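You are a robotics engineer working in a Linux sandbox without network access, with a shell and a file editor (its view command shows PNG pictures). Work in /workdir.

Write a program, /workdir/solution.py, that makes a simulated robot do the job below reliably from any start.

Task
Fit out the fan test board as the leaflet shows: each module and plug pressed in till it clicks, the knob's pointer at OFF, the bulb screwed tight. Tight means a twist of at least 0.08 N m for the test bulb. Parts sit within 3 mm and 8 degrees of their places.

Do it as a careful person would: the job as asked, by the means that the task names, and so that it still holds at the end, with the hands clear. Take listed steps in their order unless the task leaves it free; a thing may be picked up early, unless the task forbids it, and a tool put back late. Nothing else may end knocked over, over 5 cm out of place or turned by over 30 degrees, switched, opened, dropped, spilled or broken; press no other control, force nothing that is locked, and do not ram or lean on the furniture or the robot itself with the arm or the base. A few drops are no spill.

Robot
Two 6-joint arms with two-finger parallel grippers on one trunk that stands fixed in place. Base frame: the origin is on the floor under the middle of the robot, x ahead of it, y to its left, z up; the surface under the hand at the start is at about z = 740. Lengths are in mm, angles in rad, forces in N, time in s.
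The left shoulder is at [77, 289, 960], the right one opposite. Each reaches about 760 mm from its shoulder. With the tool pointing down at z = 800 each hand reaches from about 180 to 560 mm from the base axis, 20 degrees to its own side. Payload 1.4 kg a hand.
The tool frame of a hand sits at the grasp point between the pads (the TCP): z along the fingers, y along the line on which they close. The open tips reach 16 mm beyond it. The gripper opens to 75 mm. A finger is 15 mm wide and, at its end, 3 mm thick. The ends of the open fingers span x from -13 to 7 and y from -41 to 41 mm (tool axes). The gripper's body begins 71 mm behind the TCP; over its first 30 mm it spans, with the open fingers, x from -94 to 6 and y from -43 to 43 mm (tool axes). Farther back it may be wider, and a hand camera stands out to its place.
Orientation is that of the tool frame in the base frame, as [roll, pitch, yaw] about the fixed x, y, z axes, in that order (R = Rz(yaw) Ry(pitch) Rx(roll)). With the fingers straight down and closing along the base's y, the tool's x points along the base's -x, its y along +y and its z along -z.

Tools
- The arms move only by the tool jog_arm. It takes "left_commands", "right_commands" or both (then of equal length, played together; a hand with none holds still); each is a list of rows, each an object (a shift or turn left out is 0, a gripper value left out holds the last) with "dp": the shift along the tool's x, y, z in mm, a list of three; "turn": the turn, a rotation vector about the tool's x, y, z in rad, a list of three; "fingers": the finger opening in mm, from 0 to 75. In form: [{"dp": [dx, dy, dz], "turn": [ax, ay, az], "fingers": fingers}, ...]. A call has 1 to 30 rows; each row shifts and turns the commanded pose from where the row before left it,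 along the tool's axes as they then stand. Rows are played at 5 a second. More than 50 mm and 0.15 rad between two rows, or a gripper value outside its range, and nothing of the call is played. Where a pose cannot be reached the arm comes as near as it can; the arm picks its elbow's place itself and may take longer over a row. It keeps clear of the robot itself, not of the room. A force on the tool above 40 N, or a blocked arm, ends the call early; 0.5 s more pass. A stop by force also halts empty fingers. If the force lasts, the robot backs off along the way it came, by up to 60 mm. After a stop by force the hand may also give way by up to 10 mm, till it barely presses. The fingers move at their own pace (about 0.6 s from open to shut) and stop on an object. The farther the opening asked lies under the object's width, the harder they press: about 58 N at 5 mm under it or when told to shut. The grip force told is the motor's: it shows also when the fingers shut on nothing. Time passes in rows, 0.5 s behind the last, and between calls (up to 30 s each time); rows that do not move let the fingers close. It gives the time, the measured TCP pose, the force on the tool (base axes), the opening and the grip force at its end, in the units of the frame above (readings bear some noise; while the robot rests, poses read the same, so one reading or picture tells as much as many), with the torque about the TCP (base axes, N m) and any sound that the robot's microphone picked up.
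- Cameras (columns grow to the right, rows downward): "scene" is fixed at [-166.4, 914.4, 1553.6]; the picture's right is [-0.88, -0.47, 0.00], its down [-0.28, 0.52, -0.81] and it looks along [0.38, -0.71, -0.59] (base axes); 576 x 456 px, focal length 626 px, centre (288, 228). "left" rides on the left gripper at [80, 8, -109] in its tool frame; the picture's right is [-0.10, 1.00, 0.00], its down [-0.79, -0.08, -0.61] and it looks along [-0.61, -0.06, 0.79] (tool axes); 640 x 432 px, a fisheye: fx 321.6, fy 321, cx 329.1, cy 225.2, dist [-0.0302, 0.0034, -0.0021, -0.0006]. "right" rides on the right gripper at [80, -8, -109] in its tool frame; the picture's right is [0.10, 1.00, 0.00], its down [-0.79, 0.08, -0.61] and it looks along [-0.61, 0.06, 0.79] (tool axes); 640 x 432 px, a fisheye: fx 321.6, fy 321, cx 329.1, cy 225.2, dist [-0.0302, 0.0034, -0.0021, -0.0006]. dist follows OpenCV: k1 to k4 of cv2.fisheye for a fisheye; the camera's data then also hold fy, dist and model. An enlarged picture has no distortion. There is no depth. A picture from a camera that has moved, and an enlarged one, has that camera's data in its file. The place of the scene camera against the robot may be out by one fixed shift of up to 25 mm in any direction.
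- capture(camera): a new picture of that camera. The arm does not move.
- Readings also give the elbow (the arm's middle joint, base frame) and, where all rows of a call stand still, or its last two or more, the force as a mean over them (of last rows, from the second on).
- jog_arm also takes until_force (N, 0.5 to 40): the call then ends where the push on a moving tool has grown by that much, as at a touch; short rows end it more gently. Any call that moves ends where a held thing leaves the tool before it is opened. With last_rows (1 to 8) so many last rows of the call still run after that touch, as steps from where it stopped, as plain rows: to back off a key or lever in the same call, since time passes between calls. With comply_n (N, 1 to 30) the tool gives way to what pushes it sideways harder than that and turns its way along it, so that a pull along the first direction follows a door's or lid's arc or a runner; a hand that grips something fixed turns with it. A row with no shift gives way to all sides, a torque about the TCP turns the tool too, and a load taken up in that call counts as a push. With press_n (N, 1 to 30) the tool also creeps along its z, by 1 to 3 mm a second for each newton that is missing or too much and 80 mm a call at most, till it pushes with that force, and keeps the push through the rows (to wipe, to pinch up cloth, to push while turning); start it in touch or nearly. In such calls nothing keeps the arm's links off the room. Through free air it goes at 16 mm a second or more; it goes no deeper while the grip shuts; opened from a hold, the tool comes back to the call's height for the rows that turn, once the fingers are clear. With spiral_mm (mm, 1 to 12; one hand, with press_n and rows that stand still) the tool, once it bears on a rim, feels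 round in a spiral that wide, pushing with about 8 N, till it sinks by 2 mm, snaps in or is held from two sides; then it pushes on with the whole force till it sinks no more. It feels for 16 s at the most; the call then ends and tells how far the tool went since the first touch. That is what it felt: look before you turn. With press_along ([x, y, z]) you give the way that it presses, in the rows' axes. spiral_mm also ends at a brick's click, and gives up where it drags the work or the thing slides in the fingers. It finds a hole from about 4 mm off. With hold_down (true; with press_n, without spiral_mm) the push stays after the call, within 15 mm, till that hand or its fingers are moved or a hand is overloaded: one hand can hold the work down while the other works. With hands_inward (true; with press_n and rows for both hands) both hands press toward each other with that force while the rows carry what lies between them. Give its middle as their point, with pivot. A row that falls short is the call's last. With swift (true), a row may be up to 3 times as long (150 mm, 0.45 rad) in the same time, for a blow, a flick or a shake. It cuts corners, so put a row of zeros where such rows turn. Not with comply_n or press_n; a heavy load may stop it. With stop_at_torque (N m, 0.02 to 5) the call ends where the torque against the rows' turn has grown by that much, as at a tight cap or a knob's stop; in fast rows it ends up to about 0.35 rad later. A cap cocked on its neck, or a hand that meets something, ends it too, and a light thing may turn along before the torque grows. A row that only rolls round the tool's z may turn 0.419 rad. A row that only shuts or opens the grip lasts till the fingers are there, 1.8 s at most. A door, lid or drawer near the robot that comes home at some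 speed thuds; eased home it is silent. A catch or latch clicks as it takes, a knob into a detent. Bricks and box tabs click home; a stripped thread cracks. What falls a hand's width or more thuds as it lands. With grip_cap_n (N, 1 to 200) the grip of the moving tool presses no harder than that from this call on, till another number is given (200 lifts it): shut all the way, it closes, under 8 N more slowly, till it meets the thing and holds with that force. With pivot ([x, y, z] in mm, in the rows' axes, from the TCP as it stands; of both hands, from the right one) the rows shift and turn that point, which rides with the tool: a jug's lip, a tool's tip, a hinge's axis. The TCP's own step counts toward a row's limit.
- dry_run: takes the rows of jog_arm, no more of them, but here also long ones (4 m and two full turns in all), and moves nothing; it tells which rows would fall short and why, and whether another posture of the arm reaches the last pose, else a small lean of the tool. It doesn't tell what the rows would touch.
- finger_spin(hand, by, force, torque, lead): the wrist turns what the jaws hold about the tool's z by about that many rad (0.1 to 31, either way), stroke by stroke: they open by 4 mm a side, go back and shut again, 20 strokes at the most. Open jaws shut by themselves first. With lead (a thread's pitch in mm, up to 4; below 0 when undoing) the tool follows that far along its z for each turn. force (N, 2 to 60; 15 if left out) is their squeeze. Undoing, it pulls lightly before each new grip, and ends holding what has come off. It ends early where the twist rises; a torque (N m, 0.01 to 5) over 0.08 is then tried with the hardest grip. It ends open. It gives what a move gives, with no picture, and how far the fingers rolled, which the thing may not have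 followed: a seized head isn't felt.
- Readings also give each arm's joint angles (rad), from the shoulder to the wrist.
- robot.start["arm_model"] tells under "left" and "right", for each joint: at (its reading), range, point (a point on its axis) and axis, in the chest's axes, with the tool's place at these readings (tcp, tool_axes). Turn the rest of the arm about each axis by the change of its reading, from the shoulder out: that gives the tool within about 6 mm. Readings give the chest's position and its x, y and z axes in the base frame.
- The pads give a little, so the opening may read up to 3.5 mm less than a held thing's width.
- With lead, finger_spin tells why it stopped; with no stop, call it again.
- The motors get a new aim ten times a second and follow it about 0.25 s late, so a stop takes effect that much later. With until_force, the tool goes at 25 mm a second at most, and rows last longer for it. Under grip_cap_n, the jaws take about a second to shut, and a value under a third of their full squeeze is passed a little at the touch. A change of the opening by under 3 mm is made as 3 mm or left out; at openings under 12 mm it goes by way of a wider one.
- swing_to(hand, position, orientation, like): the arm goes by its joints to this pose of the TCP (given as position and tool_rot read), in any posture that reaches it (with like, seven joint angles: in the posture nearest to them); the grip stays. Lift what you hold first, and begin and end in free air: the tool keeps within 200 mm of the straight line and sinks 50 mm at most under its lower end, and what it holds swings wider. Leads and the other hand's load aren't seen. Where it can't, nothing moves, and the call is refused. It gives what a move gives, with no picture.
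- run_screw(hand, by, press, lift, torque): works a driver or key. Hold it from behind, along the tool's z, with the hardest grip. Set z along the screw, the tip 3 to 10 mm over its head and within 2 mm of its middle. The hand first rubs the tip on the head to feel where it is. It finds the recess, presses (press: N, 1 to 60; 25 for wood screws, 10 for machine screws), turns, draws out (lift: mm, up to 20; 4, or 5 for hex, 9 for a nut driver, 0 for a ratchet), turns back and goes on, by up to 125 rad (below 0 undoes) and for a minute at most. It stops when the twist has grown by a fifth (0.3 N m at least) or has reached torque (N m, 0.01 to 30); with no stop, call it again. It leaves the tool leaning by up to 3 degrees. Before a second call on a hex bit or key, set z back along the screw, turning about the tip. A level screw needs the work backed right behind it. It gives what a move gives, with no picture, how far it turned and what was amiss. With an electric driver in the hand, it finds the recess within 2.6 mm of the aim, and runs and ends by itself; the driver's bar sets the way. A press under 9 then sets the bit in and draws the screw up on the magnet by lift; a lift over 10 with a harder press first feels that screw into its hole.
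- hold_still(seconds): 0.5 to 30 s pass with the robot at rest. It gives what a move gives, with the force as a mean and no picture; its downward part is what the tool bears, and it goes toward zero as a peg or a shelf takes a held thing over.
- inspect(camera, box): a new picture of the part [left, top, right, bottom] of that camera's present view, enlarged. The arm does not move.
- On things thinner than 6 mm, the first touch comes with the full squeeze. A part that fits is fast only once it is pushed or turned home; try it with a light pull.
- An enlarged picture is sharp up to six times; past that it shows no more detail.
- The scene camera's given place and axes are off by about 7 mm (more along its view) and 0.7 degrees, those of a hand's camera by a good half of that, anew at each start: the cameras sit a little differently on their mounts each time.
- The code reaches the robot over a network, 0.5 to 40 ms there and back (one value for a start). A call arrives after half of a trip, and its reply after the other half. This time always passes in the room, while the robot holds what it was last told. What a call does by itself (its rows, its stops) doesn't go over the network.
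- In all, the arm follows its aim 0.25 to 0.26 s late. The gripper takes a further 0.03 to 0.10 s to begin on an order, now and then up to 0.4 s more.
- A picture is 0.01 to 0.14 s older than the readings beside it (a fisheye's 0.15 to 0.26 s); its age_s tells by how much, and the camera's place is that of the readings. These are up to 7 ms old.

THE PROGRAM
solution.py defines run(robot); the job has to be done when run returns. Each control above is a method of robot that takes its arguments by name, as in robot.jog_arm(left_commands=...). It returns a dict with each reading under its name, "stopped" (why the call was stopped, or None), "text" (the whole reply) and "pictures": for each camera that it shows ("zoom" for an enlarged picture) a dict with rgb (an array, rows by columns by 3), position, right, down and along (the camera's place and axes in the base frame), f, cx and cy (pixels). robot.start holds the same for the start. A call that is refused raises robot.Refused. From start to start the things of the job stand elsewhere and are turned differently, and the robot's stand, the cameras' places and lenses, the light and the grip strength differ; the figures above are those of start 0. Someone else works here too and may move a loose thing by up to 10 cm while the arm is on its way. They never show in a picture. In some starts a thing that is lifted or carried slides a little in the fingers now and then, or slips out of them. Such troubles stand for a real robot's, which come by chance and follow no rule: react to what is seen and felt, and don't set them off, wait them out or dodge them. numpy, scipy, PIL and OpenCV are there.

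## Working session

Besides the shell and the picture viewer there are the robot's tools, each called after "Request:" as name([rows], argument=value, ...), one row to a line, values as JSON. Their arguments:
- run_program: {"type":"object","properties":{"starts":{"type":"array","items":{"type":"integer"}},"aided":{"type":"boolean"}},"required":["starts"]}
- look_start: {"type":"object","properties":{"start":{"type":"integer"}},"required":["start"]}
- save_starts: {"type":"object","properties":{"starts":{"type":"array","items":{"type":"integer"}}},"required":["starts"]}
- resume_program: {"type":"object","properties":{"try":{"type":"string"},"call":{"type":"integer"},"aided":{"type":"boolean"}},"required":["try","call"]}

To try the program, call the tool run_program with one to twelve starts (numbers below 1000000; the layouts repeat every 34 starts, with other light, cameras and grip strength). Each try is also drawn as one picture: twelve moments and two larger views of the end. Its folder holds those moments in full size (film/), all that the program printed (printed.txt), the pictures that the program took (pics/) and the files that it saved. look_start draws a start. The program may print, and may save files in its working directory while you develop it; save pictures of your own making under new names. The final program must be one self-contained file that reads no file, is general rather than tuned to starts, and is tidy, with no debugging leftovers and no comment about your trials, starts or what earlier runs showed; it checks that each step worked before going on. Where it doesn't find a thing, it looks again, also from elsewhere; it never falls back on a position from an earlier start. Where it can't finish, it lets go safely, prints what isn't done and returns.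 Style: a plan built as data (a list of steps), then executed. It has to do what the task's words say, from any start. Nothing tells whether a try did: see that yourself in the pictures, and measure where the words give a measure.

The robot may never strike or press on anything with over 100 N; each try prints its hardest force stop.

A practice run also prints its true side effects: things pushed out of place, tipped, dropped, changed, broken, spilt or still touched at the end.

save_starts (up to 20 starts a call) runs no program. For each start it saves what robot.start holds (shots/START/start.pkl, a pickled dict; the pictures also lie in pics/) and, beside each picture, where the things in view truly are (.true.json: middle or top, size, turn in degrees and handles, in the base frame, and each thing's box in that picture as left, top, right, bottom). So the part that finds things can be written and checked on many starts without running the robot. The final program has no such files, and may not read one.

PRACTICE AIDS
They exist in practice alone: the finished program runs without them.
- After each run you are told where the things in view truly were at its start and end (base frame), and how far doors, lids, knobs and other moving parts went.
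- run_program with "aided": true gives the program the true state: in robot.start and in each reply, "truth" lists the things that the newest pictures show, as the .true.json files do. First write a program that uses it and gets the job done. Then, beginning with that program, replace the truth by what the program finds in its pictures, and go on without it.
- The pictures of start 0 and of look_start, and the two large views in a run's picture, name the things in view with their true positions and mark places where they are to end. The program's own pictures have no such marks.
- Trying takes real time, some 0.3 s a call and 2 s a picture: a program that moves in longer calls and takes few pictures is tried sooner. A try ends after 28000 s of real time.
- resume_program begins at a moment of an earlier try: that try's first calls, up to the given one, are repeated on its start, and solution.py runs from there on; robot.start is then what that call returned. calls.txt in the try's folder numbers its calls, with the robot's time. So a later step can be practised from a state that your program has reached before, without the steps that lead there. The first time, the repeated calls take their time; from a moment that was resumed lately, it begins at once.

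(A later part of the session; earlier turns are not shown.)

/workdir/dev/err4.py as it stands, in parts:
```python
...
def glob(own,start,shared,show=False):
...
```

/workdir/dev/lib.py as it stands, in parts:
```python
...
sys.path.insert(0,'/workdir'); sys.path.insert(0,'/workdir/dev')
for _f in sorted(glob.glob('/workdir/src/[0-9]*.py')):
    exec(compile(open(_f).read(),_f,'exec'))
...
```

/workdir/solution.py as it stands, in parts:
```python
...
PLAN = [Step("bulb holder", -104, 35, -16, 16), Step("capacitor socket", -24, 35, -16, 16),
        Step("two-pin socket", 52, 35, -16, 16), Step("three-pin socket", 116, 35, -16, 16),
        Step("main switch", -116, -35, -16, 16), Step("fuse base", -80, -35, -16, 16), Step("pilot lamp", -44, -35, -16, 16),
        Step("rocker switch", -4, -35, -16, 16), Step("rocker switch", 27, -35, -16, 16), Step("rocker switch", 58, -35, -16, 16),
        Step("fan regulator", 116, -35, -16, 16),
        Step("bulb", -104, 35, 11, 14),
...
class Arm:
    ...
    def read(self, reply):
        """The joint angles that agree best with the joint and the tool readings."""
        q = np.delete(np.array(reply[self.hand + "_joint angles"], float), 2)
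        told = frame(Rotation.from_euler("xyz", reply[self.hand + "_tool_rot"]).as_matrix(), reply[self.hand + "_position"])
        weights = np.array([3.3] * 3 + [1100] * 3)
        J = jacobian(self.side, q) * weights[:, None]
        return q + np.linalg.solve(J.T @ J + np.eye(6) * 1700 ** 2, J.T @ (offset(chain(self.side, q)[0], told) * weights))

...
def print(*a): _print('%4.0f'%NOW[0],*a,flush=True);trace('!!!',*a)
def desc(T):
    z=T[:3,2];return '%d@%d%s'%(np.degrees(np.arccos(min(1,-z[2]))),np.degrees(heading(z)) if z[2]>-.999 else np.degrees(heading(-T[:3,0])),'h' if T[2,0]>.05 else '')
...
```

```bash
cd /workdir && cat src/00_head.py src/05_plan.py src/47_find.py src/80_start.py src/90_main.py
```

```text
import math
from collections import Counter, namedtuple
from contextlib import suppress
from functools import cache, cached_property, partial
from itertools import product

import cv2
import numpy as np
from scipy.sparse.csgraph import dijkstra
from scipy.spatial import ConvexHull
from scipy.spatial.distance import cdist
from scipy.spatial.transform import Rotation

cv2.setNumThreads(1)
OPPONENT = np.array([[0.33, 0.34, 0.33], [1.2, -1.2, 0], [-0.7, -0.7, 1.4]], np.float32)

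# The leaflet's order: each part's kind, its place on the board, how high its foot ends above the plate, and how deep it goes in.
Step = namedtuple("Step", "kind x y z depth")
PLAN = [Step("bulb holder", -104, 35, -16, 16), Step("capacitor socket", -24, 35, -16, 16),
        Step("two-pin socket", 52, 35, -16, 16), Step("three-pin socket", 116, 35, -16, 16),
        Step("main switch", -116, -35, -16, 16), Step("fuse base", -80, -35, -16, 16), Step("pilot lamp", -44, -35, -16, 16),
        Step("rocker switch", -4, -35, -16, 16), Step("rocker switch", 27, -35, -16, 16), Step("rocker switch", 58, -35, -16, 16),
        Step("fan regulator", 116, -35, -16, 16),
        Step("bulb", -104, 35, 11, 14),
        Step("fuse carrier", -80, -35, -2, 13), Step("knob", 116, -35, 11.5, 10.5),
        Step("capacitor", -43, 35, -1, 12), Step("capacitor", -5, 35, -1, 12),
        Step("neon tester", 52, 35, -5.2, 16.2), Step("three-pin plug", 116, 35, -5.3, 16.3)]


# ---------------------------------------------------------------- finding parts in pictures

def level_prior(shape, pose, mm, degrees):
    """Information on a shape's pose whose middle is known to so many mm and degrees along the base's axes."""
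    A = adjoint(frame(pose[:3, :3]) @ frame(p=-shape.centre))
    return A.T @ stiffness(mm, degrees) @ A


def lying_prior(kind, pose, mm, degrees):
    """The same for a part, which may also have rolled if it is round."""
    return np.linalg.inv(np.linalg.inv(level_prior(SHAPES[kind], pose, mm, degrees)) + np.diag([0] * 5 + [0.03 * (kind in ROUND)]))


def ridges(view, k):
    """How much of an edge lies near each pixel of a level, for eight directions, with a border of 64 pixels."""
    if k not in view.maps:
        gx, gy = (cv2.Sobel(view.level(k), cv2.CV_32F, *axes, scale=1 / 8) for axes in ((1, 0), (0, 1)))
        a, b = (gx * gx - gy * gy).sum(2), 2 * (gx * gy).sum(2)
        power = np.hypot(a, b) + 1e-6
        sharp = power / (power + (0.022 * (view.level(k)[..., 0] + 14)) ** 2) * np.sqrt(power / cv2.dilate(power, np.ones((5, 5))))
        maps = []
        for angle in np.arange(8) * np.pi / 4:
            ridge = cv2.dilate(sharp * np.maximum((a * math.cos(angle) + b * math.sin(angle)) / power, 0) ** 2, np.ones((3, 3)))
            maps.append(np.pad(cv2.GaussianBlur(ridge, (0, 0), 0.8) - 0.5 * cv2.blur(ridge, (19, 19)), 64))
        view.maps[k] = np.float16(maps)
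    return view.maps[k]


def tints(view):
    """Hue and brightness against the table near by, at half the size."""
    if "tints" not in view.maps:
        rgb = cv2.pyrDown(view.rgb.astype(np.float32)) / view.white + 1
        bright = rgb.mean(2, keepdims=True)
        wood = np.exp(-np.square((rgb / bright - TABLE_HUE) / 0.05).sum(2, keepdims=True)) + 1e-4
        coarse = cv2.GaussianBlur(cv2.resize(np.dstack([bright * wood, wood]), (40, 40), interpolation=cv2.INTER_AREA), (0, 0), 5)
        light = cv2.resize(coarse[..., 0] / coarse[..., 1], rgb.shape[1::-1])
        view.maps["tints"] = np.float32(np.dstack([rgb / bright, np.log(bright[..., 0] / light)]))
    return view.maps["tints"]


@cache
def core(shape):
    """Points well inside a shape."""
    points = grid(*np.linspace(shape.low, shape.high, 11).T)
    points = points[shape.distance(points) < -3.5]
    return points[np.linspace(0, len(points) - 1, 40).astype(int)]


def colour_match(view, kind, pose):
    """From 0 to 1, how well the picture has the kind's colour where the part would be."""
    uv = np.clip(view.pixels(apply(pose, core(SHAPES[kind]))), 0, view.size - 1).astype(int) // 2
    seen, colour = tints(view)[uv[:, 1], uv[:, 0]], np.array(LOOKS[kind][0])
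    hue = colour[:3] - 1
    share = np.clip((seen[:, :3] - 1) @ hue / (hue @ hue), 0.65, 1.4)
    astray = norm(seen[:, :3] - 1 - share[:, None] * hue) / (0.055 + 0.13 * norm(hue))
    lighter = seen[:, 3] - math.log(colour[3])
    dark = np.where(lighter > 0, lighter / (0.22 if colour[3] > 0.85 else 0.4), lighter / (0.3 if colour[3] > 0.85 else 0.9))
    return np.sort(np.exp(-0.5 * (astray ** 2 + dark ** 2)))[16:].mean()


@cache
def outline(shape, direction):
    """A few edge samples that show from a direction."""
    index = shape.seen_from(shape.centre + 350 * unit(np.array(direction, float)))[0]
    total = np.cumsum(shape.weights[index])
    return index[np.searchsorted(total, (np.arange(64) + 0.5) / 64 * total[-1])]


def slide(view, shape, poses, reach):
    """Shifts each pose, level and by up to reach mm, to where its edges lie best; gives the scores and the poses."""
    middles = apply(poses, shape.centre)
    scale = view.f / norm(middles[0] - view.eye)
    k = int(np.clip(round(math.log2(scale / 0.85)), 0, 3))
    index = np.array([outline(shape, tuple(d)) for d in np.rint(4 * unit(apply(inv(poses), view.eye) - shape.centre)).tolist()])
    uv, ahead = (view.pixels(apply(poses, shape.points[index] + s * shape.tangents[index])) / 2 ** k for s in (0, 1))
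    maps = ridges(view, k)
    height, width = maps.shape[1:]
    span = min(int(reach * scale / 2 ** k), 30)
    offsets = grid(*[np.arange(-span, span + 1, 2)] * 2).astype(int)
    cells = np.clip(np.rint(uv) + 64, 31, [width - 32, height - 32]).astype(int)
    slants = (np.rint(heading(ahead - uv) / (np.pi / 8)).astype(int) + 4) % 8
    scores = maps.take(((slants * height + cells[..., 1]) * width + cells[..., 0])[..., None] + offsets @ [1, width]).mean(1, dtype=np.float32)
    moved = view.ground(view.pixels(middles) + offsets[scores.argmax(1)] * 2 ** k, middles[:, 2:])
    return scores.max(1), frame(p=moved - middles) @ poses


def guesses(view, kind, lies, uv, floor):
    """For each way in which a part may lie, how well it explains what shows round a pixel, the kind and the pose."""
    found, shape = [], SHAPES[kind]
    for rest in lies:
        upright = abs(rest[2, 2]) > 0.99
        count = 1 if upright and not LOOKS[kind][1] else 26 // (LOOKS[kind][1] if upright else 1)
        place = view.ground(uv, floor + apply(rest, shape.centre)[2]) * [1, 1, 0] + floor * UP
        scores, poses = slide(view, shape, frame(rz(np.arange(count) * np.pi / 13), place) @ rest, 0.8 * shape.radius + 3)
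        pose = poses[scores.argmax()]
        found.append((scores.max() * (0.25 + colour_match(view, kind, pose)), kind, pose))
    return found


def credit(view, kind, fit):
    """From 0 to 1, how far a fit is to be believed."""
    return fit.score * (0.35 + 0.65 * colour_match(view, kind, fit.pose)) * min(1, fit.shown + 0.35) * (SHAPES[kind].radius / 30) ** 0.15


def recognise(view, kinds, uv, floor=TABLE, usual=True):
    """The credit, kind and fit of the part that shows round a pixel, lying in a usual way or in any."""
    ranked, best = [], (0, None, None)
    for kind in kinds:
        found = guesses(view, kind, rests(kind)[:1 + (kind in ("bulb", "capacitor", "fuse carrier")) if usual else None], uv, floor)
        if not usual and max(guess[0] for guess in found) > 0.24:
            found = guesses(view, kind, rests(kind, True), uv, floor)
        ranked += found
    ranked.sort(key=lambda guess: -guess[0])
    for rank, kind, pose in ranked[:4 if usual else 9]:
        if rank > max(0.2 if usual else 0.27, 0.62 * ranked[0][0]):
            prior = lying_prior(kind, pose, (5, 5, 1.5 if usual else 8), (4, 4, 12) if usual else 12)
            fit = fit_shape([view], SHAPES[kind], pose, prior, 4.5, most=120)
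            best = max(best, (credit(view, kind, fit), kind, fit), key=lambda entry: entry[0])
    return best


def best_turn(views, kind, pose, prior, but=None, margin=0.0):
    """The best fit among the turns of a part about its own axis that look nearly alike; another turn has to win by margin."""
    count = {"knob": 12, "capacitor": 6, "bulb": 1}.get(kind, 2 if LOOKS[kind][1] == 1 else 1)
    turns = frame(rz(np.arange(count) * 2 * np.pi / max(LOOKS[kind][1], 1) / count))
    fits = [fit_shape(views, SHAPES[kind], pose @ T, adjoint(T).T @ prior @ adjoint(T), 2.5, but=but) for T in turns]
    return max(fits, key=lambda fit: fit.score + margin * (fit is fits[0]))


def best_lie(view, kind, pose, reach, but=None):
    """The fit of a part that lies about at pose: flat on the table, unless it clearly doesn't, and neither sunk into it nor afloat."""
    def merit(fit, bonus):
        corners = apply(fit.pose, shape.corners)
        height = corners[:, 2].min() - TABLE
        gap = min(height, clearance(corners, 0, [thing for thing, _ in view.covers]))
        return fit.score + bonus - 0.06 * max(-3 - height, gap - 3, 0)

    shape, options = SHAPES[kind], [(pose, (4, 4, 3), (4, 4, 10), 0)]
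    for rest in rests(kind):
        up = max(likenesses(kind) @ rest[2, :3] @ pose[:3, :3].T, key=lambda up: up[2])
        if up[2] > 0.82:
            R = turn(unit(np.cross(up, UP)) * math.acos(min(up[2], 1))) @ pose[:3, :3]
            place = view.ground(view.pixels(apply(pose, shape.centre)), TABLE + apply(rest, shape.centre)[2])
            flat = stood(shape, R, [*place[:2], TABLE])
            options += [(flat, (5, 5, 1.2), (0.6, 0.6, 10), 0.15), (flat, (5, 5, 0.1), (0.3, 0.3, 10), 0.11)]
    fits = [fit_shape([view], shape, start, lying_prior(kind, start, mm, degrees), reach, but=but) for start, mm, degrees, _ in options]
    fit, (_, mm, degrees, _) = max(zip(fits, options), key=lambda pair: merit(pair[0], pair[1][3]))
    return best_turn([view], kind, fit.pose, lying_prior(kind, fit.pose, mm, degrees), but)


def second_look(views, first, kind, fit):
    """The credit and the pose of a part, fitted in the view first, in the views that show it best from another side."""
    shape, again = SHAPES[kind], []
    middle = apply(fit.pose, shape.centre)
    ray = unit(middle - first.eye)
    worth = np.array([view.edges(shape, fit.pose, 40)[1] * min(norm(np.cross(ray, unit(middle - view.eye))), 0.25) for view in views])
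    prior = np.linalg.inv(np.linalg.inv(fit.information + stiffness(8, 8)) + np.linalg.inv(level_prior(shape, fit.pose, 1.5, 1.5)))
    for k in np.argsort(-worth)[:min(2, (worth > 0.12).sum())]:
        fits = [fit_shape([views[k]], shape, frame(p=depth * ray) @ fit.pose, prior, 4, most=120) for depth in (-7, 0, 7)]
        again += [(credit(views[k], kind, other), other.pose) for other in fits]
    return max(again, key=lambda entry: entry[0], default=(credit(first, kind, fit) - 0.1, fit.pose))


def paint(mask, view, shape, pose):
    corners = apply(pose, shape.corners)
    if len(corners) <= 8:
        corners = np.linspace(corners[:, None], corners, 12).reshape(-1, 3)
    corners = corners[apply(inv(view.camera), corners)[:, 2] > 15]
    if len(corners) > 2:
        cv2.fillConvexPoly(mask, cv2.convexHull(np.int32(view.pixels(corners) / 2)), 1)


def spots(view, explained):
    """Pixels round which there are edges that none of the explained things account for."""
    mask = np.zeros(view.level(1).shape[:2], np.uint8)
    for thing in explained:
        paint(mask, view, thing.shape, thing.pose)
    edges = np.maximum(np.float32(ridges(view, 1)[:, 64:-64, 64:-64]).max(0) - 0.3, 0) * (1 - cv2.dilate(mask, np.ones((7, 7))))
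    size = view.f / (view.eye[2] - TABLE) / 2
    density = cv2.GaussianBlur(edges, (0, 0), 11 * size)
    peaks = (density == cv2.dilate(density, np.ones((int(16 * size) | 1,) * 2))) & (density > 0.025)
    return np.argwhere(peaks)[:, ::-1] * 2.0


def seeds(views, board, explained):
    """Views with pixels round which a part may show; those that are seen most squarely come first."""
    found = []
    for view in views:
        for uv in spots(view, [t for t, _ in view.hand] + explained):
            place = view.ground(uv, TABLE + 15)
            if on_table(board, place, 10):
                found.append((unit(view.eye - place)[2] * min(1, np.minimum(uv, view.size - uv).min() / 70), view, uv))
    return [seed[1:] for seed in sorted(found, key=lambda seed: -seed[0])]


def overlaps(part, things):
    return clearance(apply(part.pose, core(part.shape)), 0, things) < -3


def let_into(board, point):
    """Whether a part round this point would lie on the board's plate or in one of its windows."""
    x, y, z = apply(inv(board), point)
    return z > 6 or z > -4 and any(abs(x - a) < width / 2 + 4 and abs(y - b) < 26 for a, b, width in WINDOWS)


def find_parts(views, kinds, board, known, usual, least, ghosts=()):
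    """Looks in the views for parts of these kinds, among all that the known things don't account for.

    Of two finds in one place, the later one ousts the earlier if it is clearly better. Ghosts are places that have misled before.
    """
    def judge(view, uv):
        aboard = not usual and BOARD_BOX.distance(apply(inv(board), view.ground(uv[None], PLATE)))[0] < 25
        floors = [TABLE, PLATE - 8, PLATE + 8] if aboard else [TABLE]
        merit, kind, fit = max((recognise(view, sorted(wanted), uv, floor, usual) for floor in floors), key=lambda entry: entry[0])
        if merit < 0.42:
            return 0, None
        support, pose = (merit, fit.pose) if usual and merit > 0.62 else second_look(views, view, kind, fit)
        fit = best_lie(view, kind, pose, 3)
        part = Thing(kind, fit.pose)
        merit = (credit(view, kind, fit) + support) / 2 - 0.06 * sum(norm(part.middle - ghost) < 20 for ghost in ghosts)
        hollow = [*RACKS, "beam"] + ["board"] * bool(let_into(board, part.middle))
        free = not overlaps(part, [t for t in known if t.kind not in hollow] + [t for t in found if found[t] > merit - 0.08])
        borne = on_table(board, part.middle, -3) and clearance(apply(part.pose, part.shape.corners), 0, [*known, *found]) < 9
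        trace("  seen", kind, "%.2f %.2f" % (merit, support), part.middle.round(), fit.pose[2, 2].round(2), free, borne) if 0.45 < merit < 0.62 or merit > 0.45 and not (free and borne) else 0  #dev
        return merit * free * borne, part

    found, wanted, results = {}, Counter(kinds), {}
    solid = [t for t in known if t.kind not in ("table", "wall", "beam")]
    for view in views:
        view.covers = [(t, -1.0) for t in solid]
    places = seeds(views, board, [t for t in solid if t.kind not in RACKS and (usual or t.kind != "board")])
    for enough, (n, (view, uv)) in product(np.arange(0.62, least - 0.001, -0.04), enumerate(places)):
        if wanted and unhidden(view.ground(uv[None], TABLE), view.eye, [(t, 3) for t in found])[0]:
            if n not in results or results[n][0] > enough or results[n][1] and results[n][1].kind not in wanted:
                results[n] = judge(view, uv)
< truncated lines 265-280 >
...racks = []
    for kind, (place, shape) in RACKS.items():
        guess = board @ shift(*place, TABLE - PLATE)
        fits = []
        for view in sorted(views, key=lambda view: -view.edges(shape, guess, 40)[1] - unit(view.eye - guess[:3, 3])[2])[:3]:
            scores, poses = slide(view, shape, guess @ frame(rz(np.radians(np.arange(-9, 10, 1.5)))), 30)
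            pose = poses[scores.argmax()]
            fits.append(fit_shape([view], shape, pose, stiffness((5, 5, 0.7), (0.5, 0.5, 3)), 4))
        fit = max(fits, key=lambda fit: fit.score * fit.shown)
        racks.append(Thing(kind, fit.pose, shape) if fit.score > 0.45 else Thing(kind, guess, shape, 15))
    return racks


# ---------------------------------------------------------------- getting to know the room

ABOVE_ALL = Thing("parts", np.eye(4), block((150, 900), (-900, 900), (700, 820)))
SURVEY = [(side, x, y) for side, rows in ((-1, (-30, -220, -410)), (1, (-70, 130, 320))) for k, y in enumerate(rows)
          for x in (-165, 10, 190)[::1 - 2 * (k % 2)]]


def find_board(view):
    """Fits the board to a view, in which it may lie anywhere on the table."""
    low, step = np.array([250, -350]), 2.5
    uv = view.pixels(at(grid(np.arange(low[0], 850, step), np.arange(low[1], 400, step)), PLATE)).reshape(240, 300, 2)
    top = np.float32(cv2.remap(view.rgb, np.float32(uv), None, cv2.INTER_LINEAR).min(2))
    best = (-np.inf, None)
    for yaw, scale in grid(np.radians(np.arange(-114, -65, 4)), [0.92, 1, 1.08]):
        template = np.zeros((96, 144), np.float32)
        for corners, value in [(PLATE_OUTLINE, 1)] + [(rect(w - 3.6, 40.4, x, y), 0) for x, y, w in WINDOWS]:
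            uv = (corners @ rz(yaw)[:2, :2].T * scale / step + [48, 72])[:, ::-1]
            cv2.fillConvexPoly(template, np.int32(uv * 8), value, shift=3)
        _, value, _, (u, v) = cv2.minMaxLoc(cv2.matchTemplate(top, template - cv2.GaussianBlur(template, (0, 0), 8), cv2.TM_CCORR))
        if value > best[0]:
            best = value, frame(rz(yaw), [*(low + step * np.array([v + 48, u + 72])), PLATE])
    fits = [fit_shape([view], BOARD, best[1] @ shift(*near), stiffness(25, 5), 12) for near in grid([-8, 0, 8], [-8, 0, 8])]
    return fit_shape([view], BOARD, max(fits, key=lambda fit: fit.score).pose, stiffness(25, 5), 2, most=600)


def first_look(cell):
    """Finds the board roughly, from high up."""
    cell.fixed = [BEAM, Thing("all", shift(z=40), ABOVE_ALL.shape), Thing("far", np.eye(4), block((620, 900), (-900, 900), (700, 1050)))]
    for arm in cell.arms:
        arm.anchor()
    for arm in cell.arms:
        cell.park(cell.other(arm))
        cell.travel(arm, arm.reach(pointing([380, 110 * arm.side, 1020], -0.25 * arm.side, 0.45)), 0)
        fit = find_board(arm.shoot(at(grid([330, 720], [-250, 280]), PLATE)))
        trace("board %.2f" % fit.score, fit.pose[:3, 3].round())  #dev
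        if fit.score > 0.5:
            cell.board = frame(rz(heading(fit.pose[:3, 0])), [*fit.pose[:2, 3], PLATE])
            cell.fixed = [Thing(t.kind, t.pose, t.shape, t.pad + 25) for t in furniture(cell.board)[1:] + [ABOVE_ALL]] + [BEAM]
            return
    raise Trouble("the board isn't seen")


def sight_fingers(arm, views):
    """Measures the open fingers in views of their own camera; the list of sightings is empty if they don't show clearly."""
    for view in views:
        view.move(arm.model.mount @ inv(view.camera))
        view.hand = []
    outline = finger_outline(arm.gap)
    fit = max((fit_shape(views, outline, shift(*near), stiffness(5, 0.1), 4) for near in grid(*[[-6, -2, 2, 6]] * 2)), key=lambda fit: fit.score)
    trace("fingers %.2f" % fit.score, fit.pose[:3, 3])  #dev
    return [Sighting(arm.hand, arm.q, inv(arm.model.mount) @ fit.pose, True, stiffness((0.2, 0.15, 0.45), 5))] * (fit.score > 0.55)


def board_sightings(cell, arm, shots):
    """Finds the board in shots, each of joint angles and a view; what the first finds tell of the arm's errors helps with the rest."""
    models, best = [Calibration(arm.side, math.radians(wrist) * np.eye(17)[3]) for wrist in (0, -5, 5)], {}
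    for _ in range(3):
        for model, (q, view) in product(models, shots):
            view.move(model.tool(q) @ model.mount @ inv(view.camera))
            fit = find_board(view)
            if fit.score > best.get(view, [0.55])[0]:
                best[view] = fit.score, Sighting(arm.hand, q, inv(view.camera) @ fit.pose, False, fit.information)
        trace("sightings", ["%.2f" % best.get(view, [0])[0] for _, view in shots])  #dev
        sightings = {view: sighting for view, (_, sighting) in best.items()}
        models = [calibrate(sightings.values(), cell.board)[0][arm.hand]]
    return sightings


def sight_board(cell, arm):
    """Looks at the board in nine postures that differ widely, and takes the camera's white from its plate."""
    cell.park(cell.other(arm))
    q = np.vstack([cell.outlooks(arm, apply(cell.board, [-x * arm.side, 0, 0]), [270, 340]) for x in (0, 70)])
    q, weights = q[arm.model.tool(q)[:, 2, 2] < -0.7], np.array([2, 1.5, 1, 1.3, 1.5, 0.8])
    todo, shots, colours = [np.argmin(abs(q - q.mean(0)) @ weights)], [], []
    while len(todo) < 9:
        todo.append(cdist(q * weights, q[todo] * weights).min(1).argmax())
    while todo:
        with suppress(Trouble):
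            cell.travel(arm, q[todo.pop(abs(q[todo] - arm.q).max(1).argmin())], 50)
            view = arm.shoot(np.vstack([apply(cell.board, at(PLATE_OUTLINE * 1.1, 0)), apply(arm.tool, grid([6], [-38, 38], [-12]))]))
            shots.append((arm.q, view))
    sightings = board_sightings(cell, arm, shots)
    if len(sightings) < 5:
        raise Trouble(f"the {arm.hand} camera can't make out the board")
    for view, sighting in sightings.items():
        plate = apply(view.camera @ sighting.seen, at(grid(np.arange(-120, 140, 20), [-3, 3]), 0))
        colours += [view.rgb[v, u] for u, v in view.pixels(plate[view.shows(plate)]).astype(int)]
    arm.white = np.median(colours, 0) / np.median(colours, 0).mean()
    return [*sightings.values(), *sight_fingers(arm, [view for _, view in shots])]


def overlook(cell, arm, place, radius=140):
    """A view of the table round a place, from above, in a list that is empty if the arm can't get there."""
    cell.park(cell.other(arm))
    points, distances = at(circle(radius, *place[:2], 12), TABLE + 15), 0.8 * radius + np.array([208, 258])
    return [arm.shoot(points)] if vantage(cell, arm, (points + points.mean(0)) / 2, distances, lambda rays: -0.012 * radius * norm(rays[:, :2])) else []


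def survey(cell):
    return [view for side, x, y in SURVEY for view in overlook(cell, cell.arms[side < 0], cell.board[:2, 3] + [x, y])]


def missing(cell):
    return list((Counter(step.kind for step in PLAN) - Counter(part.kind for part in cell.parts)).elements())


def take_stock(cell, views, least):
    """Adds the missing parts that show in the views with at least so much credit: first as they usually lie, then in any way."""
    for usual in (True, False):
        if missing(cell):
            found = find_parts(views, missing(cell), cell.board, cell.fixed + cell.parts, usual, least, cell.ghosts)
            cell.parts += found
            trace("found", len(found), [(t.kind, t.middle.round().tolist()) for t in found if len(found) < 5], "missing", missing(cell))  #dev


def set_up(cell):
    """Calibrates both arms on the board, and finds the racks and the parts."""
    first_look(cell)
    sightings = [sighting for arm in cell.arms for sighting in sight_board(cell, arm)]
    models, cell.board = calibrate(sightings, cell.board)
    for arm in cell.arms:
        arm.model = models[arm.hand]
    R = np.array([twist_of(inv(cell.board) @ models[s.hand].tool(s.q) @ models[s.hand].mount @ s.seen) for s in sightings if not s.own])  #dev
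    trace("own", [(models[s.hand].mount @ s.seen)[:3, 3].round(2).tolist() for s in sightings if s.own])  #dev
    trace(len(sightings), "rms", deg6(R.std(0)), cell.board[:2, 3].round(1), np.degrees(heading(cell.board[:3, 0])).round(1))  #dev
    cell.fixed = furniture(cell.board) + [ABOVE_ALL]
    views = survey(cell)
    cell.fixed = furniture(cell.board) + find_racks(views, cell.board)
    take_stock(cell, views, 0.5)


def search(cell):
    """Looks for the parts whose places aren't known: round where one was last seen, and then all over the table."""
    if cell.last_seen is not None:
        place, cell.last_seen, views = cell.last_seen, None, []
        arms = sorted(cell.arms, key=lambda arm: -arm.side * place[1])
        for arm, radius, least in zip(arms * 2, (140, 140, 55, 55), (0.54, 0.54, 0.52, 0.5)):
            views += overlook(cell, arm, place, radius)
            take_stock(cell, views, least)
            if not missing(cell):
                return
    take_stock(cell, survey(cell), 0.46)


# ---------------------------------------------------------------- the job

def seat_of(cell, step):
    return Seat(cell.board @ shift(step.x, step.y, step.z), step.depth)


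def step_of(part):
    return next(step for step in PLAN if step.kind == part.kind)


def shut_in(cell):
    """A loose part that could be taken much better now than when the board has filled up, or None."""
    for part in cell.parts:
        if part not in cell.fitted + cell.at_hand:
            last = max(k for k, step in enumerate(PLAN) if step.kind == part.kind)
            then = cell.fixed + [Thing(step.kind, seat_of(cell, step).pose) for step in PLAN[:last]]
            tools, widths, _, _ = grasps(part.kind)
            if min(grip_costs(then, arm, part.pose @ tools, widths).min() for arm in cell.arms) > 4:
                late = fetch_grip(cell, part, then).cost
                trace("late", part.kind, "%.1f" % (FETCH - late))  #dev
                if late > FETCH - 1.5 and late > min(fetch_grip(cell, part, cell.fixed + cell.fitted).cost, FETCH) + 0.4:
                    return part
            cell.at_hand.append(part)
    return None


def fetch(cell, part, step):
    """Picks up the part, or first one that is in the way of it; or pushes it out of a corner."""
    for turns_left in (2, 1, 0):
        wanted = part.kind == step.kind
        choose = partial(Prospects(cell, part, seat_of(cell, step if wanted else step_of(part))).best_grip, wanted)
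        grip = choose()
        others = [other for other in cell.parts if other is not part and other not in cell.fitted]
        if grip.cost < FETCH - 1.2 or not (others and turns_left):
            break
        bare = fetch_grip(cell, part, cell.fixed + cell.fitted)
        trace("tight", part.kind, "%.1f bare %.1f" % (FETCH - grip.cost, FETCH - bare.cost))  #dev
        if bare.cost > min(grip.cost - 0.5, FETCH + 0.5):
            break
        balls = arm_balls(bare.arm.model, bare.arm.reach(bare.pose), bare.width + 5)
        part = min(others, key=lambda other: clearance(*balls, [other]))
    if grip.cost < FETCH + 0.3:
        take(cell, part, grip, choose)
    else:
        shove(cell, part)


def lay_aside(cell, arm):
    place = Prospects(cell, arm.part, seat_of(cell, step_of(arm.part))).best_place(arm)[1]
    if place is None:
        raise Trouble(f"no place for the {arm.part.kind}")
    put_down(cell, arm, place)


def carry(cell, arm, seat):
    """Takes the held part to its seat, or else to the other hand or to the table for a better grip."""
    part, prospects = arm.part, Prospects(cell, arm.part, seat)
    options = [(seatings(cell, arm, seat)[1].min() + 3 * arm.strikes, partial(enter, cell, arm, seat))]
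    if options[0][0] > REGRIP + 1:
        cost, grip, pose = prospects.best_meeting(arm)
        options.append((cost + arm.strikes ** 2, partial(hand_over, cell, arm, grip, pose)))
        if cost > HAND_OVER + 2.5 or part.pose[2, 2] > 0.9 or arm.strikes:
            cost, pose = prospects.best_place(arm)
            options.append((cost, partial(put_down, cell, arm, pose)))
    cost, action = min(options, key=lambda option: option[0])
    trace("carry", ["%s %.1f" % (a.func.__name__, c) for c, a in options])  #dev
    if np.isinf(cost):
        raise Trouble(f"no way on with the {part.kind}")
    action()


def advance(cell, step):
    """Makes the next move of a step, going by where things are now; tells whether the step is done."""
    seat = seat_of(cell, step)
    parts = [part for part in cell.parts if part.kind == step.kind and part not in cell.fitted]
    part = min(parts, key=lambda part: (not cell.holder(part), not in_seat(part, seat), part.middle[0]), default=None)
    busy = next((arm for arm in cell.arms if arm.part), None)
    if busy and busy.part is not part:
        lay_aside(cell, busy)
    elif part and in_seat(part, seat):
        if part.kind == "bulb":
            screw_tight(cell, part, seat)
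        if cell.holder(part) or cell.clicks < cell.due:
            press_home(cell, part, seat)
        part.pose = nearest_twin(part, seat)
        cell.fitted.append(part)
    elif busy:
        carry(cell, busy, seat)
    elif part is None or cell.last_seen is not None:
        search(cell)
        if step.kind in missing(cell):
            raise Trouble(f"the {step.kind} isn't found")
    else:
        fetch(cell, shut_in(cell) or part, step)
    return part in cell.fitted


def recover(cell):
    """Frees the hands after a trouble; a part that has slipped out is forgotten."""
    cell.shun()
    for arm in sorted(cell.arms, key=lambda arm: arm.part is not None):
        with suppress(Trouble):
            if arm.slipped:
                cell.forget(arm.part)
                arm.part = None
            arm.strikes += 1
            if cell.room(arm, arm.q) < 12:
                if not arm.part:
                    arm.grip(arm.gap + 8)
                withdraw(arm)


def perform(cell, step):
    """Sees one step through, move by move, and starts afresh from wherever things are after a trouble."""
    troubles, cell.shunned, cell.tried = 0, [], None
    cell.due = cell.clicks + (step.kind != "bulb")
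    trace("=====", step.kind)  #dev
    for _ in range(60):
        try:
            if advance(cell, step):
                return
        except Trouble as trouble:
            print(f"{step.kind}: {trouble}")
            recover(cell)
            troubles += 1
            if troubles == 12:
                break
    raise Trouble(f"the {step.kind} couldn't be fitted")


def stand_down(cell):
    """Sets down what a hand still holds and takes both arms back."""
    for arm in cell.arms:
        with suppress(Trouble):
            if arm.part:
                lay_aside(cell, arm)
        with suppress(Trouble):
            cell.park(arm)


def run(robot):
    cell = Cell(robot)
    try:
        set_up(cell)
        for step in PLAN:
            perform(cell, step)
        print("All parts are fitted.")
    except Trouble as trouble:
        print(f"Stopped: {trouble}. Not done: {', '.join(step.kind for step in PLAN[len(cell.fitted):])}.")
    stand_down(cell)
```

```bash
cd /workdir && ./snap.sh before_final; cat dev/d8.py; sed -n 245,268p src/47_find.py; grep -n "#dev" src/*.py | wc -l; cat dev/t_log.py; cat dev/t_go.py
```

```text
"""detection on logged runs; with F also false-positive test"""
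from dev.rv import *
ALL=[s.kind for s in PLAN]
FP='F' in sys.argv
for run in [a for a in sys.argv[1:] if a!='F']:
    L,V=survey_views(run);b=L['board'];t=time.time();known=furniture(b)+find_racks(V,b);F=[]
    for usual in (True,False):
        w=list((Counter(ALL)-Counter(t.kind for t in F)).elements())
        if w: F+=find_parts(V,w,b,known+F,usual,.5)
    print(np.min([apply(inv(b),f.middle)[:2] for f in F],0),np.max([apply(inv(b),f.middle)[:2] for f in F],0));print(run,len(F),'%.0fs'%(time.time()-t),[(f.kind,int(np.degrees(np.arccos(min(1,f.pose[2,2])))),round(apply(f.pose,f.shape.corners)[:,2].min()-TABLE,1)) for f in F if f.pose[2,2]<.9998 or abs(apply(f.pose,f.shape.corners)[:,2].min()-TABLE)>2.5])
    if FP:
        for k in ('three-pin plug','knob','fuse carrier','capacitor','rocker switch'):
            t=time.time();G=find_parts(V,[k],b,known+F,False,.46);print('   FP',k,len(G),'%.0fs'%(time.time()-t))
                    other.covers = [(t, -1.0) for t in solid] + [(t, 0.5) for t in found]
    return list(found)


def find_racks(views, board):
    """The two racks to the right of the board."""
    racks = []
    for kind, (place, shape) in RACKS.items():
        guess = board @ shift(*place, TABLE - PLATE)
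        fits = []
        for view in sorted(views, key=lambda view: -view.edges(shape, guess, 40)[1] - unit(view.eye - guess[:3, 3])[2])[:3]:
            scores, poses = slide(view, shape, guess @ frame(rz(np.radians(np.arange(-9, 10, 1.5)))), 30)
            pose = poses[scores.argmax()]
            fits.append(fit_shape([view], shape, pose, stiffness((5, 5, 0.7), (0.5, 0.5, 3)), 4))
        fit = max(fits, key=lambda fit: fit.score * fit.shown)
        racks.append(Thing(kind, fit.pose, shape) if fit.score > 0.45 else Thing(kind, guess, shape, 15))
    return racks


40


import pickle,time,os
np.set_printoptions(precision=1,suppress=True,linewidth=170)
LOG={'shots':[],'calls':[],'notes':[]}
def show6(T): return np.r_[T[:3,3],np.degrees(turn_of(T[:3,:3]))]
def deg6(x): return np.r_[x[:3],np.degrees(x[3:])]
_shoot=Arm.shoot;_note=Arm.note;TAG=[''];NOW=[0];_print=print;TRACE=open('trace.txt','w')
def trace(*a): _print('%4.0f'%NOW[0],*a,file=TRACE,flush=True)
def print(*a): _print('%4.0f'%NOW[0],*a,flush=True);trace('!!!',*a)
def desc(T):
    z=T[:3,2];return '%d@%d%s'%(np.degrees(np.arccos(min(1,-z[2]))),np.degrees(heading(z)) if z[2]>-.999 else np.degrees(heading(-T[:3,0])),'h' if T[2,0]>.05 else '')
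def shoot(arm,pts):
    v=_shoot(arm,pts);LOG['shots'].append(dict(hand=arm.hand,q=arm.q,gap=arm.gap,tag=TAG[0],f=v.f,cx=v.middle[0]+.5,cy=v.middle[1]+.5,time=NOW[0],call=len(LOG['calls']),camera=v.camera,white=arm.white,
        parts=[(t.kind,t.pose) for t in CELL[0].parts] if CELL else [],part=CELL[0].parts.index(arm.part) if arm.part else None));v.shot=LOG['shots'][-1];return v
_move=View.move
def move(v,m): _move(v,m);v.shot['camera']=v.camera
View.move=move
CELL=[];_init=Cell.__init__
def init(c,robot): _init(c,robot);CELL[:]=[c]
Cell.__init__=init
def note(arm,reply,idle=False):
    _note(arm,reply,idle);NOW[0]=reply['time_s']
    if reply.get('heard') and reply['heard']!='snap': trace('HEARD',reply['heard'])
    LOG['calls'].append(dict(hand=arm.hand,tag=TAG[0],cmd=arm.command,q=arm.q,reply={k:v for k,v in reply.items() if k not in('pictures','truth','text')}))
Arm.shoot=shoot;Arm.note=note
START=os.getcwd().split('start')[-1];_set_up=set_up;USE_CACHE=False
def set_up(c):
    f='/workdir/tmp/found%s.pkl'%START
    if USE_CACHE and os.path.exists(f):
        b,R,F,E,W=pickle.load(open(f,'rb'));c.board=b
        for a in c.arms:
            a.model=Calibration(a.side,E[a.hand]);a.anchor()
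            if isinstance(W,dict): a.white=W[a.hand]
        c.fixed=furniture(b)+[Thing(n,p,RACKS[n][1]) for n,p in R];c.parts=[Thing(n,p) for n,p in F]
    else:
        _set_up(c)
        pickle.dump((c.board,[(t.kind,t.pose) for t in c.fixed if t.kind in RACKS],[(t.kind,t.pose) for t in c.parts],{a.hand:a.model.errors for a in c.arms},{a.hand:a.white for a in c.arms}),open('found.pkl','wb'))
    LOG['errors']={a.hand:a.model.errors for a in c.arms};LOG['board']=c.board;LOG['racks']=[(t.kind,t.pose) for t in c.fixed if t.kind in RACKS]
_run=run
def run(robot):
    try: _run(robot)
    finally:
        import resource;c=CELL[0];LOG['errors']={a.hand:a.model.errors for a in c.arms};LOG['board']=c.board
        pickle.dump(LOG,open('log.pkl','wb'));print('cpu %.0f rss %d clicks %d'%(time.process_time(),resource.getrusage(0).ru_maxrss/1000,c.clicks))
_perform=perform
def perform(cell,step):
    try: _perform(cell,step)
    except Exception as e:
        import traceback
        print('FAILED',step.kind,repr(e) if isinstance(e,Trouble) else traceback.format_exc())
        for arm in cell.arms:
            if arm.part:
                try: lay_aside(cell,arm)
                except Trouble: raise e
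```

```bash
cd /workdir && (time python3 -m dev.d8 040_start34 040_start36 040_start38 040_start43 040_start44 040_start46) > tmp/reg1.txt 2>&1 & cd /workdir && (time python3 -m dev.d8 040_start49 040_start50 040_start53 040_start54 040_start45 038_start22) > tmp/reg2.txt 2>&1; wait; tail -n 40 tmp/reg1.txt | cut -c1-220; tail -n 40 tmp/reg2.txt | cut -c1-220
```

```text
  seen capacitor 0.60 0.59 [ 393. -263.  754.] 0.0 True True
  seen capacitor 0.56 0.61 [ 394. -262.  752.] 0.0 True True
  seen capacitor 0.61 0.61 [ 396. -262.  752.] 0.01 True True
  seen capacitor 0.55 0.55 [ 494. -262.  753.] -0.0 True True
  seen capacitor 0.55 0.55 [ 494. -262.  753.] -0.0 True True
  seen capacitor 0.60 0.59 [ 393. -263.  754.] 0.0 True True
  seen capacitor 0.56 0.56 [ 494. -261.  753.] 0.0 True True
[-311.37 -206.44] [446.98 257.73]
040_start43 18 7s [('fuse carrier', 90, np.float64(-1.0)), ('rocker switch', 1, np.float64(-1.5)), ('capacitor', 89, np.float64(1.5)), ('capacitor', 89, np.float64(1.4))]
  seen three-pin plug 0.49 0.46 [ 494. -102.  756.] 1.0 True True
  seen two-pin socket 0.62 0.65 [423.  78. 752.] 1.0 True True
  seen capacitor 0.61 0.62 [ 463. -367.  753.] 0.01 True True
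  seen capacitor 0.59 0.59 [404. -47. 753.] 0.01 True True
  seen capacitor 0.59 0.58 [403. -49. 753.] -0.0 True True
  seen capacitor 0.61 0.62 [ 463. -367.  753.] 0.01 True True
  seen capacitor 0.59 0.58 [404. -47. 753.] 0.01 True True
  seen capacitor 0.60 0.59 [404. -48. 752.] 0.0 True True
  seen capacitor 0.62 0.58 [403. -47. 753.] -0.01 True True
  seen capacitor 0.62 0.58 [403. -47. 753.] -0.01 True True
  seen capacitor 0.60 0.59 [404. -48. 752.] 0.0 True True
  seen capacitor 0.59 0.59 [404. -47. 753.] 0.01 True True
  seen three-pin plug 0.50 0.48 [ 494. -102.  756.] 1.0 True True
  seen three-pin plug 0.55 0.58 [ 494. -102.  756.] 1.0 True True
[-263.82 -215.05] [449.81  79.21]
040_start44 18 20s [('fuse carrier', 89, np.float64(-1.3)), ('bulb', 0, np.float64(3.5)), ('capacitor', 89, np.float64(1.2)), ('capacitor', 89, np.float64(0.7)), ('three-pin plug', 175, np.float64(-2.8))]
  seen capacitor 0.60 0.61 [ 400. -210.  752.] -0.01 True True
  seen capacitor 0.60 0.62 [ 400. -210.  752.] -0.01 True True
  seen capacitor 0.59 0.63 [ 306. -176.  752.] 0.01 True True
  seen capacitor 0.62 0.63 [ 402. -209.  753.] 0.01 True True
  seen capacitor 0.59 0.63 [ 306. -176.  752.] 0.01 True True
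  seen capacitor 0.61 0.64 [ 401. -208.  754.] -0.0 True True
  seen capacitor 0.61 0.64 [ 401. -208.  754.] -0.0 True True
  seen capacitor 0.62 0.62 [ 402. -209.  753.] 0.01 True True
  seen capacitor 0.60 0.61 [ 400. -210.  752.] -0.01 True True
[-274.74 -234.07] [408.44 145.58]
040_start46 18 7s [('fuse carrier', 89, np.float64(-0.6)), ('capacitor socket', 9, np.float64(-7.0)), ('capacitor', 89, np.float64(0.1)), ('capacitor', 90, np.float64(-0.4))]

real	2m1.136s
user	1m57.754s
sys	0m0.614s
  seen capacitor 0.57 0.59 [321.  55. 752.] 0.0 True True
  seen capacitor 0.57 0.59 [322.  53. 752.] -0.01 True True
  seen capacitor 0.56 0.59 [323.  55. 753.] 0.01 True True
  seen capacitor 0.57 0.56 [321.  54. 753.] 0.0 True True
  seen knob 0.51 0.59 [333.  78. 749.] 1.0 True True
  seen knob 0.45 0.45 [197. 199. 752.] 0.02 True False
  seen knob 0.48 0.43 [199. 197. 750.] -0.25 True False
  seen knob 0.52 0.45 [334.  79. 749.] 1.0 True True
  seen knob 0.58 0.60 [335.  79. 749.] 1.0 True True
  seen knob 0.58 0.56 [333.  79. 749.] 1.0 True True
  seen knob 0.47 0.38 [ 209. -162.  752.] -0.26 True False
  seen knob 0.58 0.60 [335.  79. 749.] 1.0 True True
[-277.36 -206.36] [417.92 102.02]
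040_start50 18 16s [('fuse carrier', 89, np.float64(-0.8)), ('rocker switch', 1, np.float64(-1.1)), ('rocker switch', 1, np.float64(-0.7)), ('main switch', 1, np.float64(0.2)), ('capacitor', 89, np.float64(1.9)), ('capac
[-288.7 -228.2] [473.34 123.33]
040_start53 17 24s [('neon tester', 1, np.float64(-2.6)), ('fan regulator', 1, np.float64(-1.0)), ('capacitor', 89, np.float64(1.2)), ('fuse carrier', 89, np.float64(0.7))]
  seen knob 0.62 0.69 [ 392. -105.  749.] 1.0 True True
  seen capacitor 0.58 0.62 [621. -77. 753.] 0.0 True True
  seen capacitor 0.58 0.62 [622. -76. 752.] 0.0 True True
[-286.88 -218.02] [451.76 132.36]
040_start54 18 5s [('capacitor', 90, np.float64(-0.6)), ('main switch', 1, np.float64(-0.8)), ('fuse carrier', 90, np.float64(-1.3)), ('capacitor', 89, np.float64(0.6))]
  seen rocker switch 0.62 0.62 [325.  39. 756.] 1.0 True True
  ousted rocker switch 0.68 by fan regulator 0.82
  seen fuse base 0.59 0.59 [277. 114. 754.] 1.0 True True
  seen knob 0.60 0.59 [ 389. -151.  749.] 1.0 True True
  seen knob 0.58 0.61 [ 390. -151.  750.] 1.0 True True
  seen knob 0.59 0.61 [ 389. -151.  749.] 1.0 True True
  seen knob 0.60 0.62 [ 389. -151.  749.] 1.0 True True
  seen knob 0.60 0.59 [ 389. -151.  749.] 1.0 True True
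[-276.59 -203.17] [391.27 195.06]
040_start45 18 8s [('capacitor', 89, np.float64(1.4)), ('capacitor', 89, np.float64(0.5)), ('fuse carrier', 90, np.float64(-0.5))]
  seen fuse base 0.62 0.64 [ 447. -158.  752.] 1.0 True True
  seen fuse base 0.62 0.64 [ 447. -158.  752.] 1.0 True True
  seen capacitor 0.53 0.61 [ 376. -244.  752.] 0.01 True True
[-261.36 -213.64] [473.65 115.14]
038_start22 18 7s [('neon tester', 1, np.float64(-3.3)), ('rocker switch', 1, np.float64(-0.7)), ('rocker switch', 1, np.float64(-1.5)), ('fuse carrier', 90, np.float64(-0.5)), ('pilot lamp', 1, np.float64(-3.0)), ('capa

real	1m16.931s
user	1m13.272s
sys	0m0.646s
```

```bash
cd /workdir && grep -h "^0[34][0-9]_start" tmp/reg1.txt tmp/reg2.txt | cut -c1-40; grep -n "found" runs/040_start53/trace.txt | cut -c1-250; sed -n 228,247p src/47_find.py; python3 -m dev.d8 040_start53 | cut -c1-200
```

```text
040_start34 18 10s [('capacitor socket',
040_start36 18 59s [('two-pin socket', 1
040_start38 18 9s [('rocker switch', 1, 
040_start43 18 7s [('fuse carrier', 90, 
040_start44 18 20s [('fuse carrier', 89,
040_start46 18 7s [('fuse carrier', 89, 
040_start49 18 7s [('fuse carrier', 90, 
040_start50 18 16s [('fuse carrier', 89,
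040_start53 17 24s [('neon tester', 1, n
040_start54 18 5s [('capacitor', 90, np.
040_start45 18 8s [('capacitor', 89, np.
038_start22 18 7s [('neon tester', 1, np
24: 160 found 17 [] missing ['capacitor']
25: 160 found 0 [] missing ['capacitor']
423:1354 found 1 [('capacitor', [462.0, -134.0, 752.0])] missing []
    solid = [t for t in known if t.kind not in ("table", "wall", "beam")]
    for view in views:
        view.covers = [(t, -1.0) for t in solid]
    places = seeds(views, board, [t for t in solid if t.kind not in RACKS and (usual or t.kind != "board")])
    for enough, (n, (view, uv)) in product(np.arange(0.62, least - 0.001, -0.04), enumerate(places)):
        if wanted and unhidden(view.ground(uv[None], TABLE), view.eye, [(t, 3) for t in found])[0]:
            if n not in results or results[n][0] > enough or results[n][1] and results[n][1].kind not in wanted:
                results[n] = judge(view, uv)
            merit, part = results[n]
            if merit > enough:
                for ousted in [t for t in found if overlaps(part, [t])]:
                    trace("  ousted", ousted.kind, "%.2f by" % found[ousted], part.kind, "%.2f" % merit)  #dev
                    del found[ousted]
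                    results.clear()
                found[part] = merit
                wanted = Counter(kinds) - Counter(t.kind for t in found)
                for other in views:
                    other.covers = [(t, -1.0) for t in solid] + [(t, 0.5) for t in found]
    return list(found)

[-288.7 -228.2] [473.34 123.33]
040_start53 17 24s [('neon tester', 1, np.float64(-2.6)), ('fan regulator', 1, np.float64(-1.0)), ('capacitor', 89, np.float64(1.2)), ('fuse carrier', 89, np.float64(0.7))]
```

```bash
cd /workdir && cat > dev/_e.py <<'EOF'
from dev.ed import *
sub('src/80_start.py','''    for _ in range(3):
        for model, (q, view) in product''','''    for _ in range(2):
        for model, (q, view) in product''')
EOF
python3 -m dev._e
cat > final.py <<'EOF'
import ast, glob, re, builtins, sys
DOC = open('/workdir/src/doc.txt').read()
text = DOC + ''.join(open(f).read() for f in sorted(glob.glob('/workdir/src/[0-9]*.py')))
text = '\n'.join(l for l in text.split('\n') if not l.rstrip().endswith('#dev')).rstrip() + '\n'
text = re.sub(r'\n{4,}', '\n\n\n', text)
tree = ast.parse(text)
loads = {n.id for n in ast.walk(tree) if isinstance(n, ast.Name) and isinstance(n.ctx, ast.Load)}
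attrs = {n.attr for n in ast.walk(tree) if isinstance(n, ast.Attribute) and isinstance(n.ctx, ast.Load)}
top = set()
for n in tree.body:
    if isinstance(n, (ast.FunctionDef, ast.ClassDef)): top.add(n.name)
    elif isinstance(n, ast.Assign): top |= {m.id for t in n.targets for m in ast.walk(t) if isinstance(m, ast.Name)}
    elif isinstance(n, (ast.Import, ast.ImportFrom)): top |= {(a.asname or a.name) for a in n.names}
print('unused top', sorted(top - loads - {'run'}))
for c in tree.body:
    if isinstance(c, ast.ClassDef):
        print('unused methods', c.name, [f.name for f in c.body if isinstance(f, ast.FunctionDef) and f.name not in attrs and not f.name.startswith('__')])
print('attrs never read', sorted({n.attr for n in ast.walk(tree) if isinstance(n, ast.Attribute) and isinstance(n.ctx, ast.Store)} - attrs))
def funcs(body):
    for n in body:
        if isinstance(n, ast.FunctionDef): yield n
        elif isinstance(n, ast.ClassDef): yield from funcs(n.body)
for f in funcs(tree.body):
    st = {n.id for n in ast.walk(f) if isinstance(n, ast.Name) and isinstance(n.ctx, ast.Store)}
    args = {a.arg for n in ast.walk(f) if isinstance(n, ast.arguments) for a in n.args + n.kwonlyargs + [x for x in (n.vararg, n.kwarg) if x]}
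    inner = {n.name for n in ast.walk(f) if isinstance(n, ast.FunctionDef) and n is not f} | {n.name for n in ast.walk(f) if isinstance(n, ast.ExceptHandler) and n.name}
    ld = {n.id for n in ast.walk(f) if isinstance(n, ast.Name) and isinstance(n.ctx, ast.Load)}
    un = (st | args | inner) - ld - {'_', 'self'}
    ud = ld - st - args - inner - top - set(dir(builtins))
    if un or ud: print(f.name, 'unused', sorted(un), 'undefined', sorted(ud))
for w in ('trace', 'dev', 'desc(', 'deg6', 'open(', 'truth', 'pickle', 'start 0', 'TODO'):
    for k, l in enumerate(text.split('\n')):
        if w in l: print('WORD', w, k, l[:110])
print(len(text.split('\n')), 'lines; longest', max(map(len, text.split('\n'))))
open(sys.argv[1] if len(sys.argv) > 1 else '/workdir/solution.py', 'w').write(text)
EOF
cat > src/doc.txt <<'EOF'
"""Fits out the fan test board.

PLAN lists the parts in the leaflet's order. The hand cameras first calibrate both arms on the board and find the parts on the table.
Each step is then seen through move by move: pick the part up, pass it to the other hand or grip it anew if need be, steer it into its
place by sight, and press it till it clicks or screw it till it is tight. Every move is checked, and after a trouble the step goes on
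from wherever things are. Poses are 4 x 4 matrices in the base frame; lengths are in mm.
"""
EOF
python3 final.py tmp/final_candidate.py
```

```text
unused top []
unused methods Shape []
unused methods Thing []
unused methods View []
unused methods Calibration []
unused methods Trouble []
unused methods Arm []
unused methods Cell []
unused methods Prospects []
attrs never read ['reply', 'seat']
WORD truth 570     """What lies between an arm's readings and the truth: joint zeros, camera mount and base."""
2517 lines; longest 158
```

```bash
cd /workdir && grep -n "\.reply\b\|\.seat\b" src/*.py dev/t_log.py | cut -c1-200; grep -n "#" tmp/final_candidate.py | grep -v "# -----" | cut -c1-220
```

```text
src/50_arm.py:28:        self.gap, self.reply = robot.start[hand + "_grip_width"], robot.start
src/50_arm.py:47:        self.gap, self.reply = reply[self.hand + "_grip_width"], reply
src/65_plan.py:89:        self.cell, self.part, self.seat, self.things = cell, part, seat, cell.around(part)
src/77_fit.py:115:                trace("F", force, deg6(offset(goal, arm.tool @ aim)), cell.clicks - cell.due, arm.reply["stopped"] or "")  #dev
24:# The leaflet's order: each part's kind, its place on the board, how high its foot ends above the plate, and how deep it goes in.
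337:# Each kind's colour (hue against the white plate, then brightness against the table), and the number of
338:# turns about its axis that leave it the same (0: any turn).
593:# The pose in which a hand's camera has seen the board or, with own, the fingers of that hand.
1246:# For each kind: the (height, finger depth) pairs at which it may be held, the firmest first, and the y of its side faces.
1373:# The tool's pose in the part's frame, the way by which the hand comes and goes, and the tool's pose in the room when the grip was chosen.
1375:# How well it can be made, the tool's first pose and its stroke, and the shift of the part.
```

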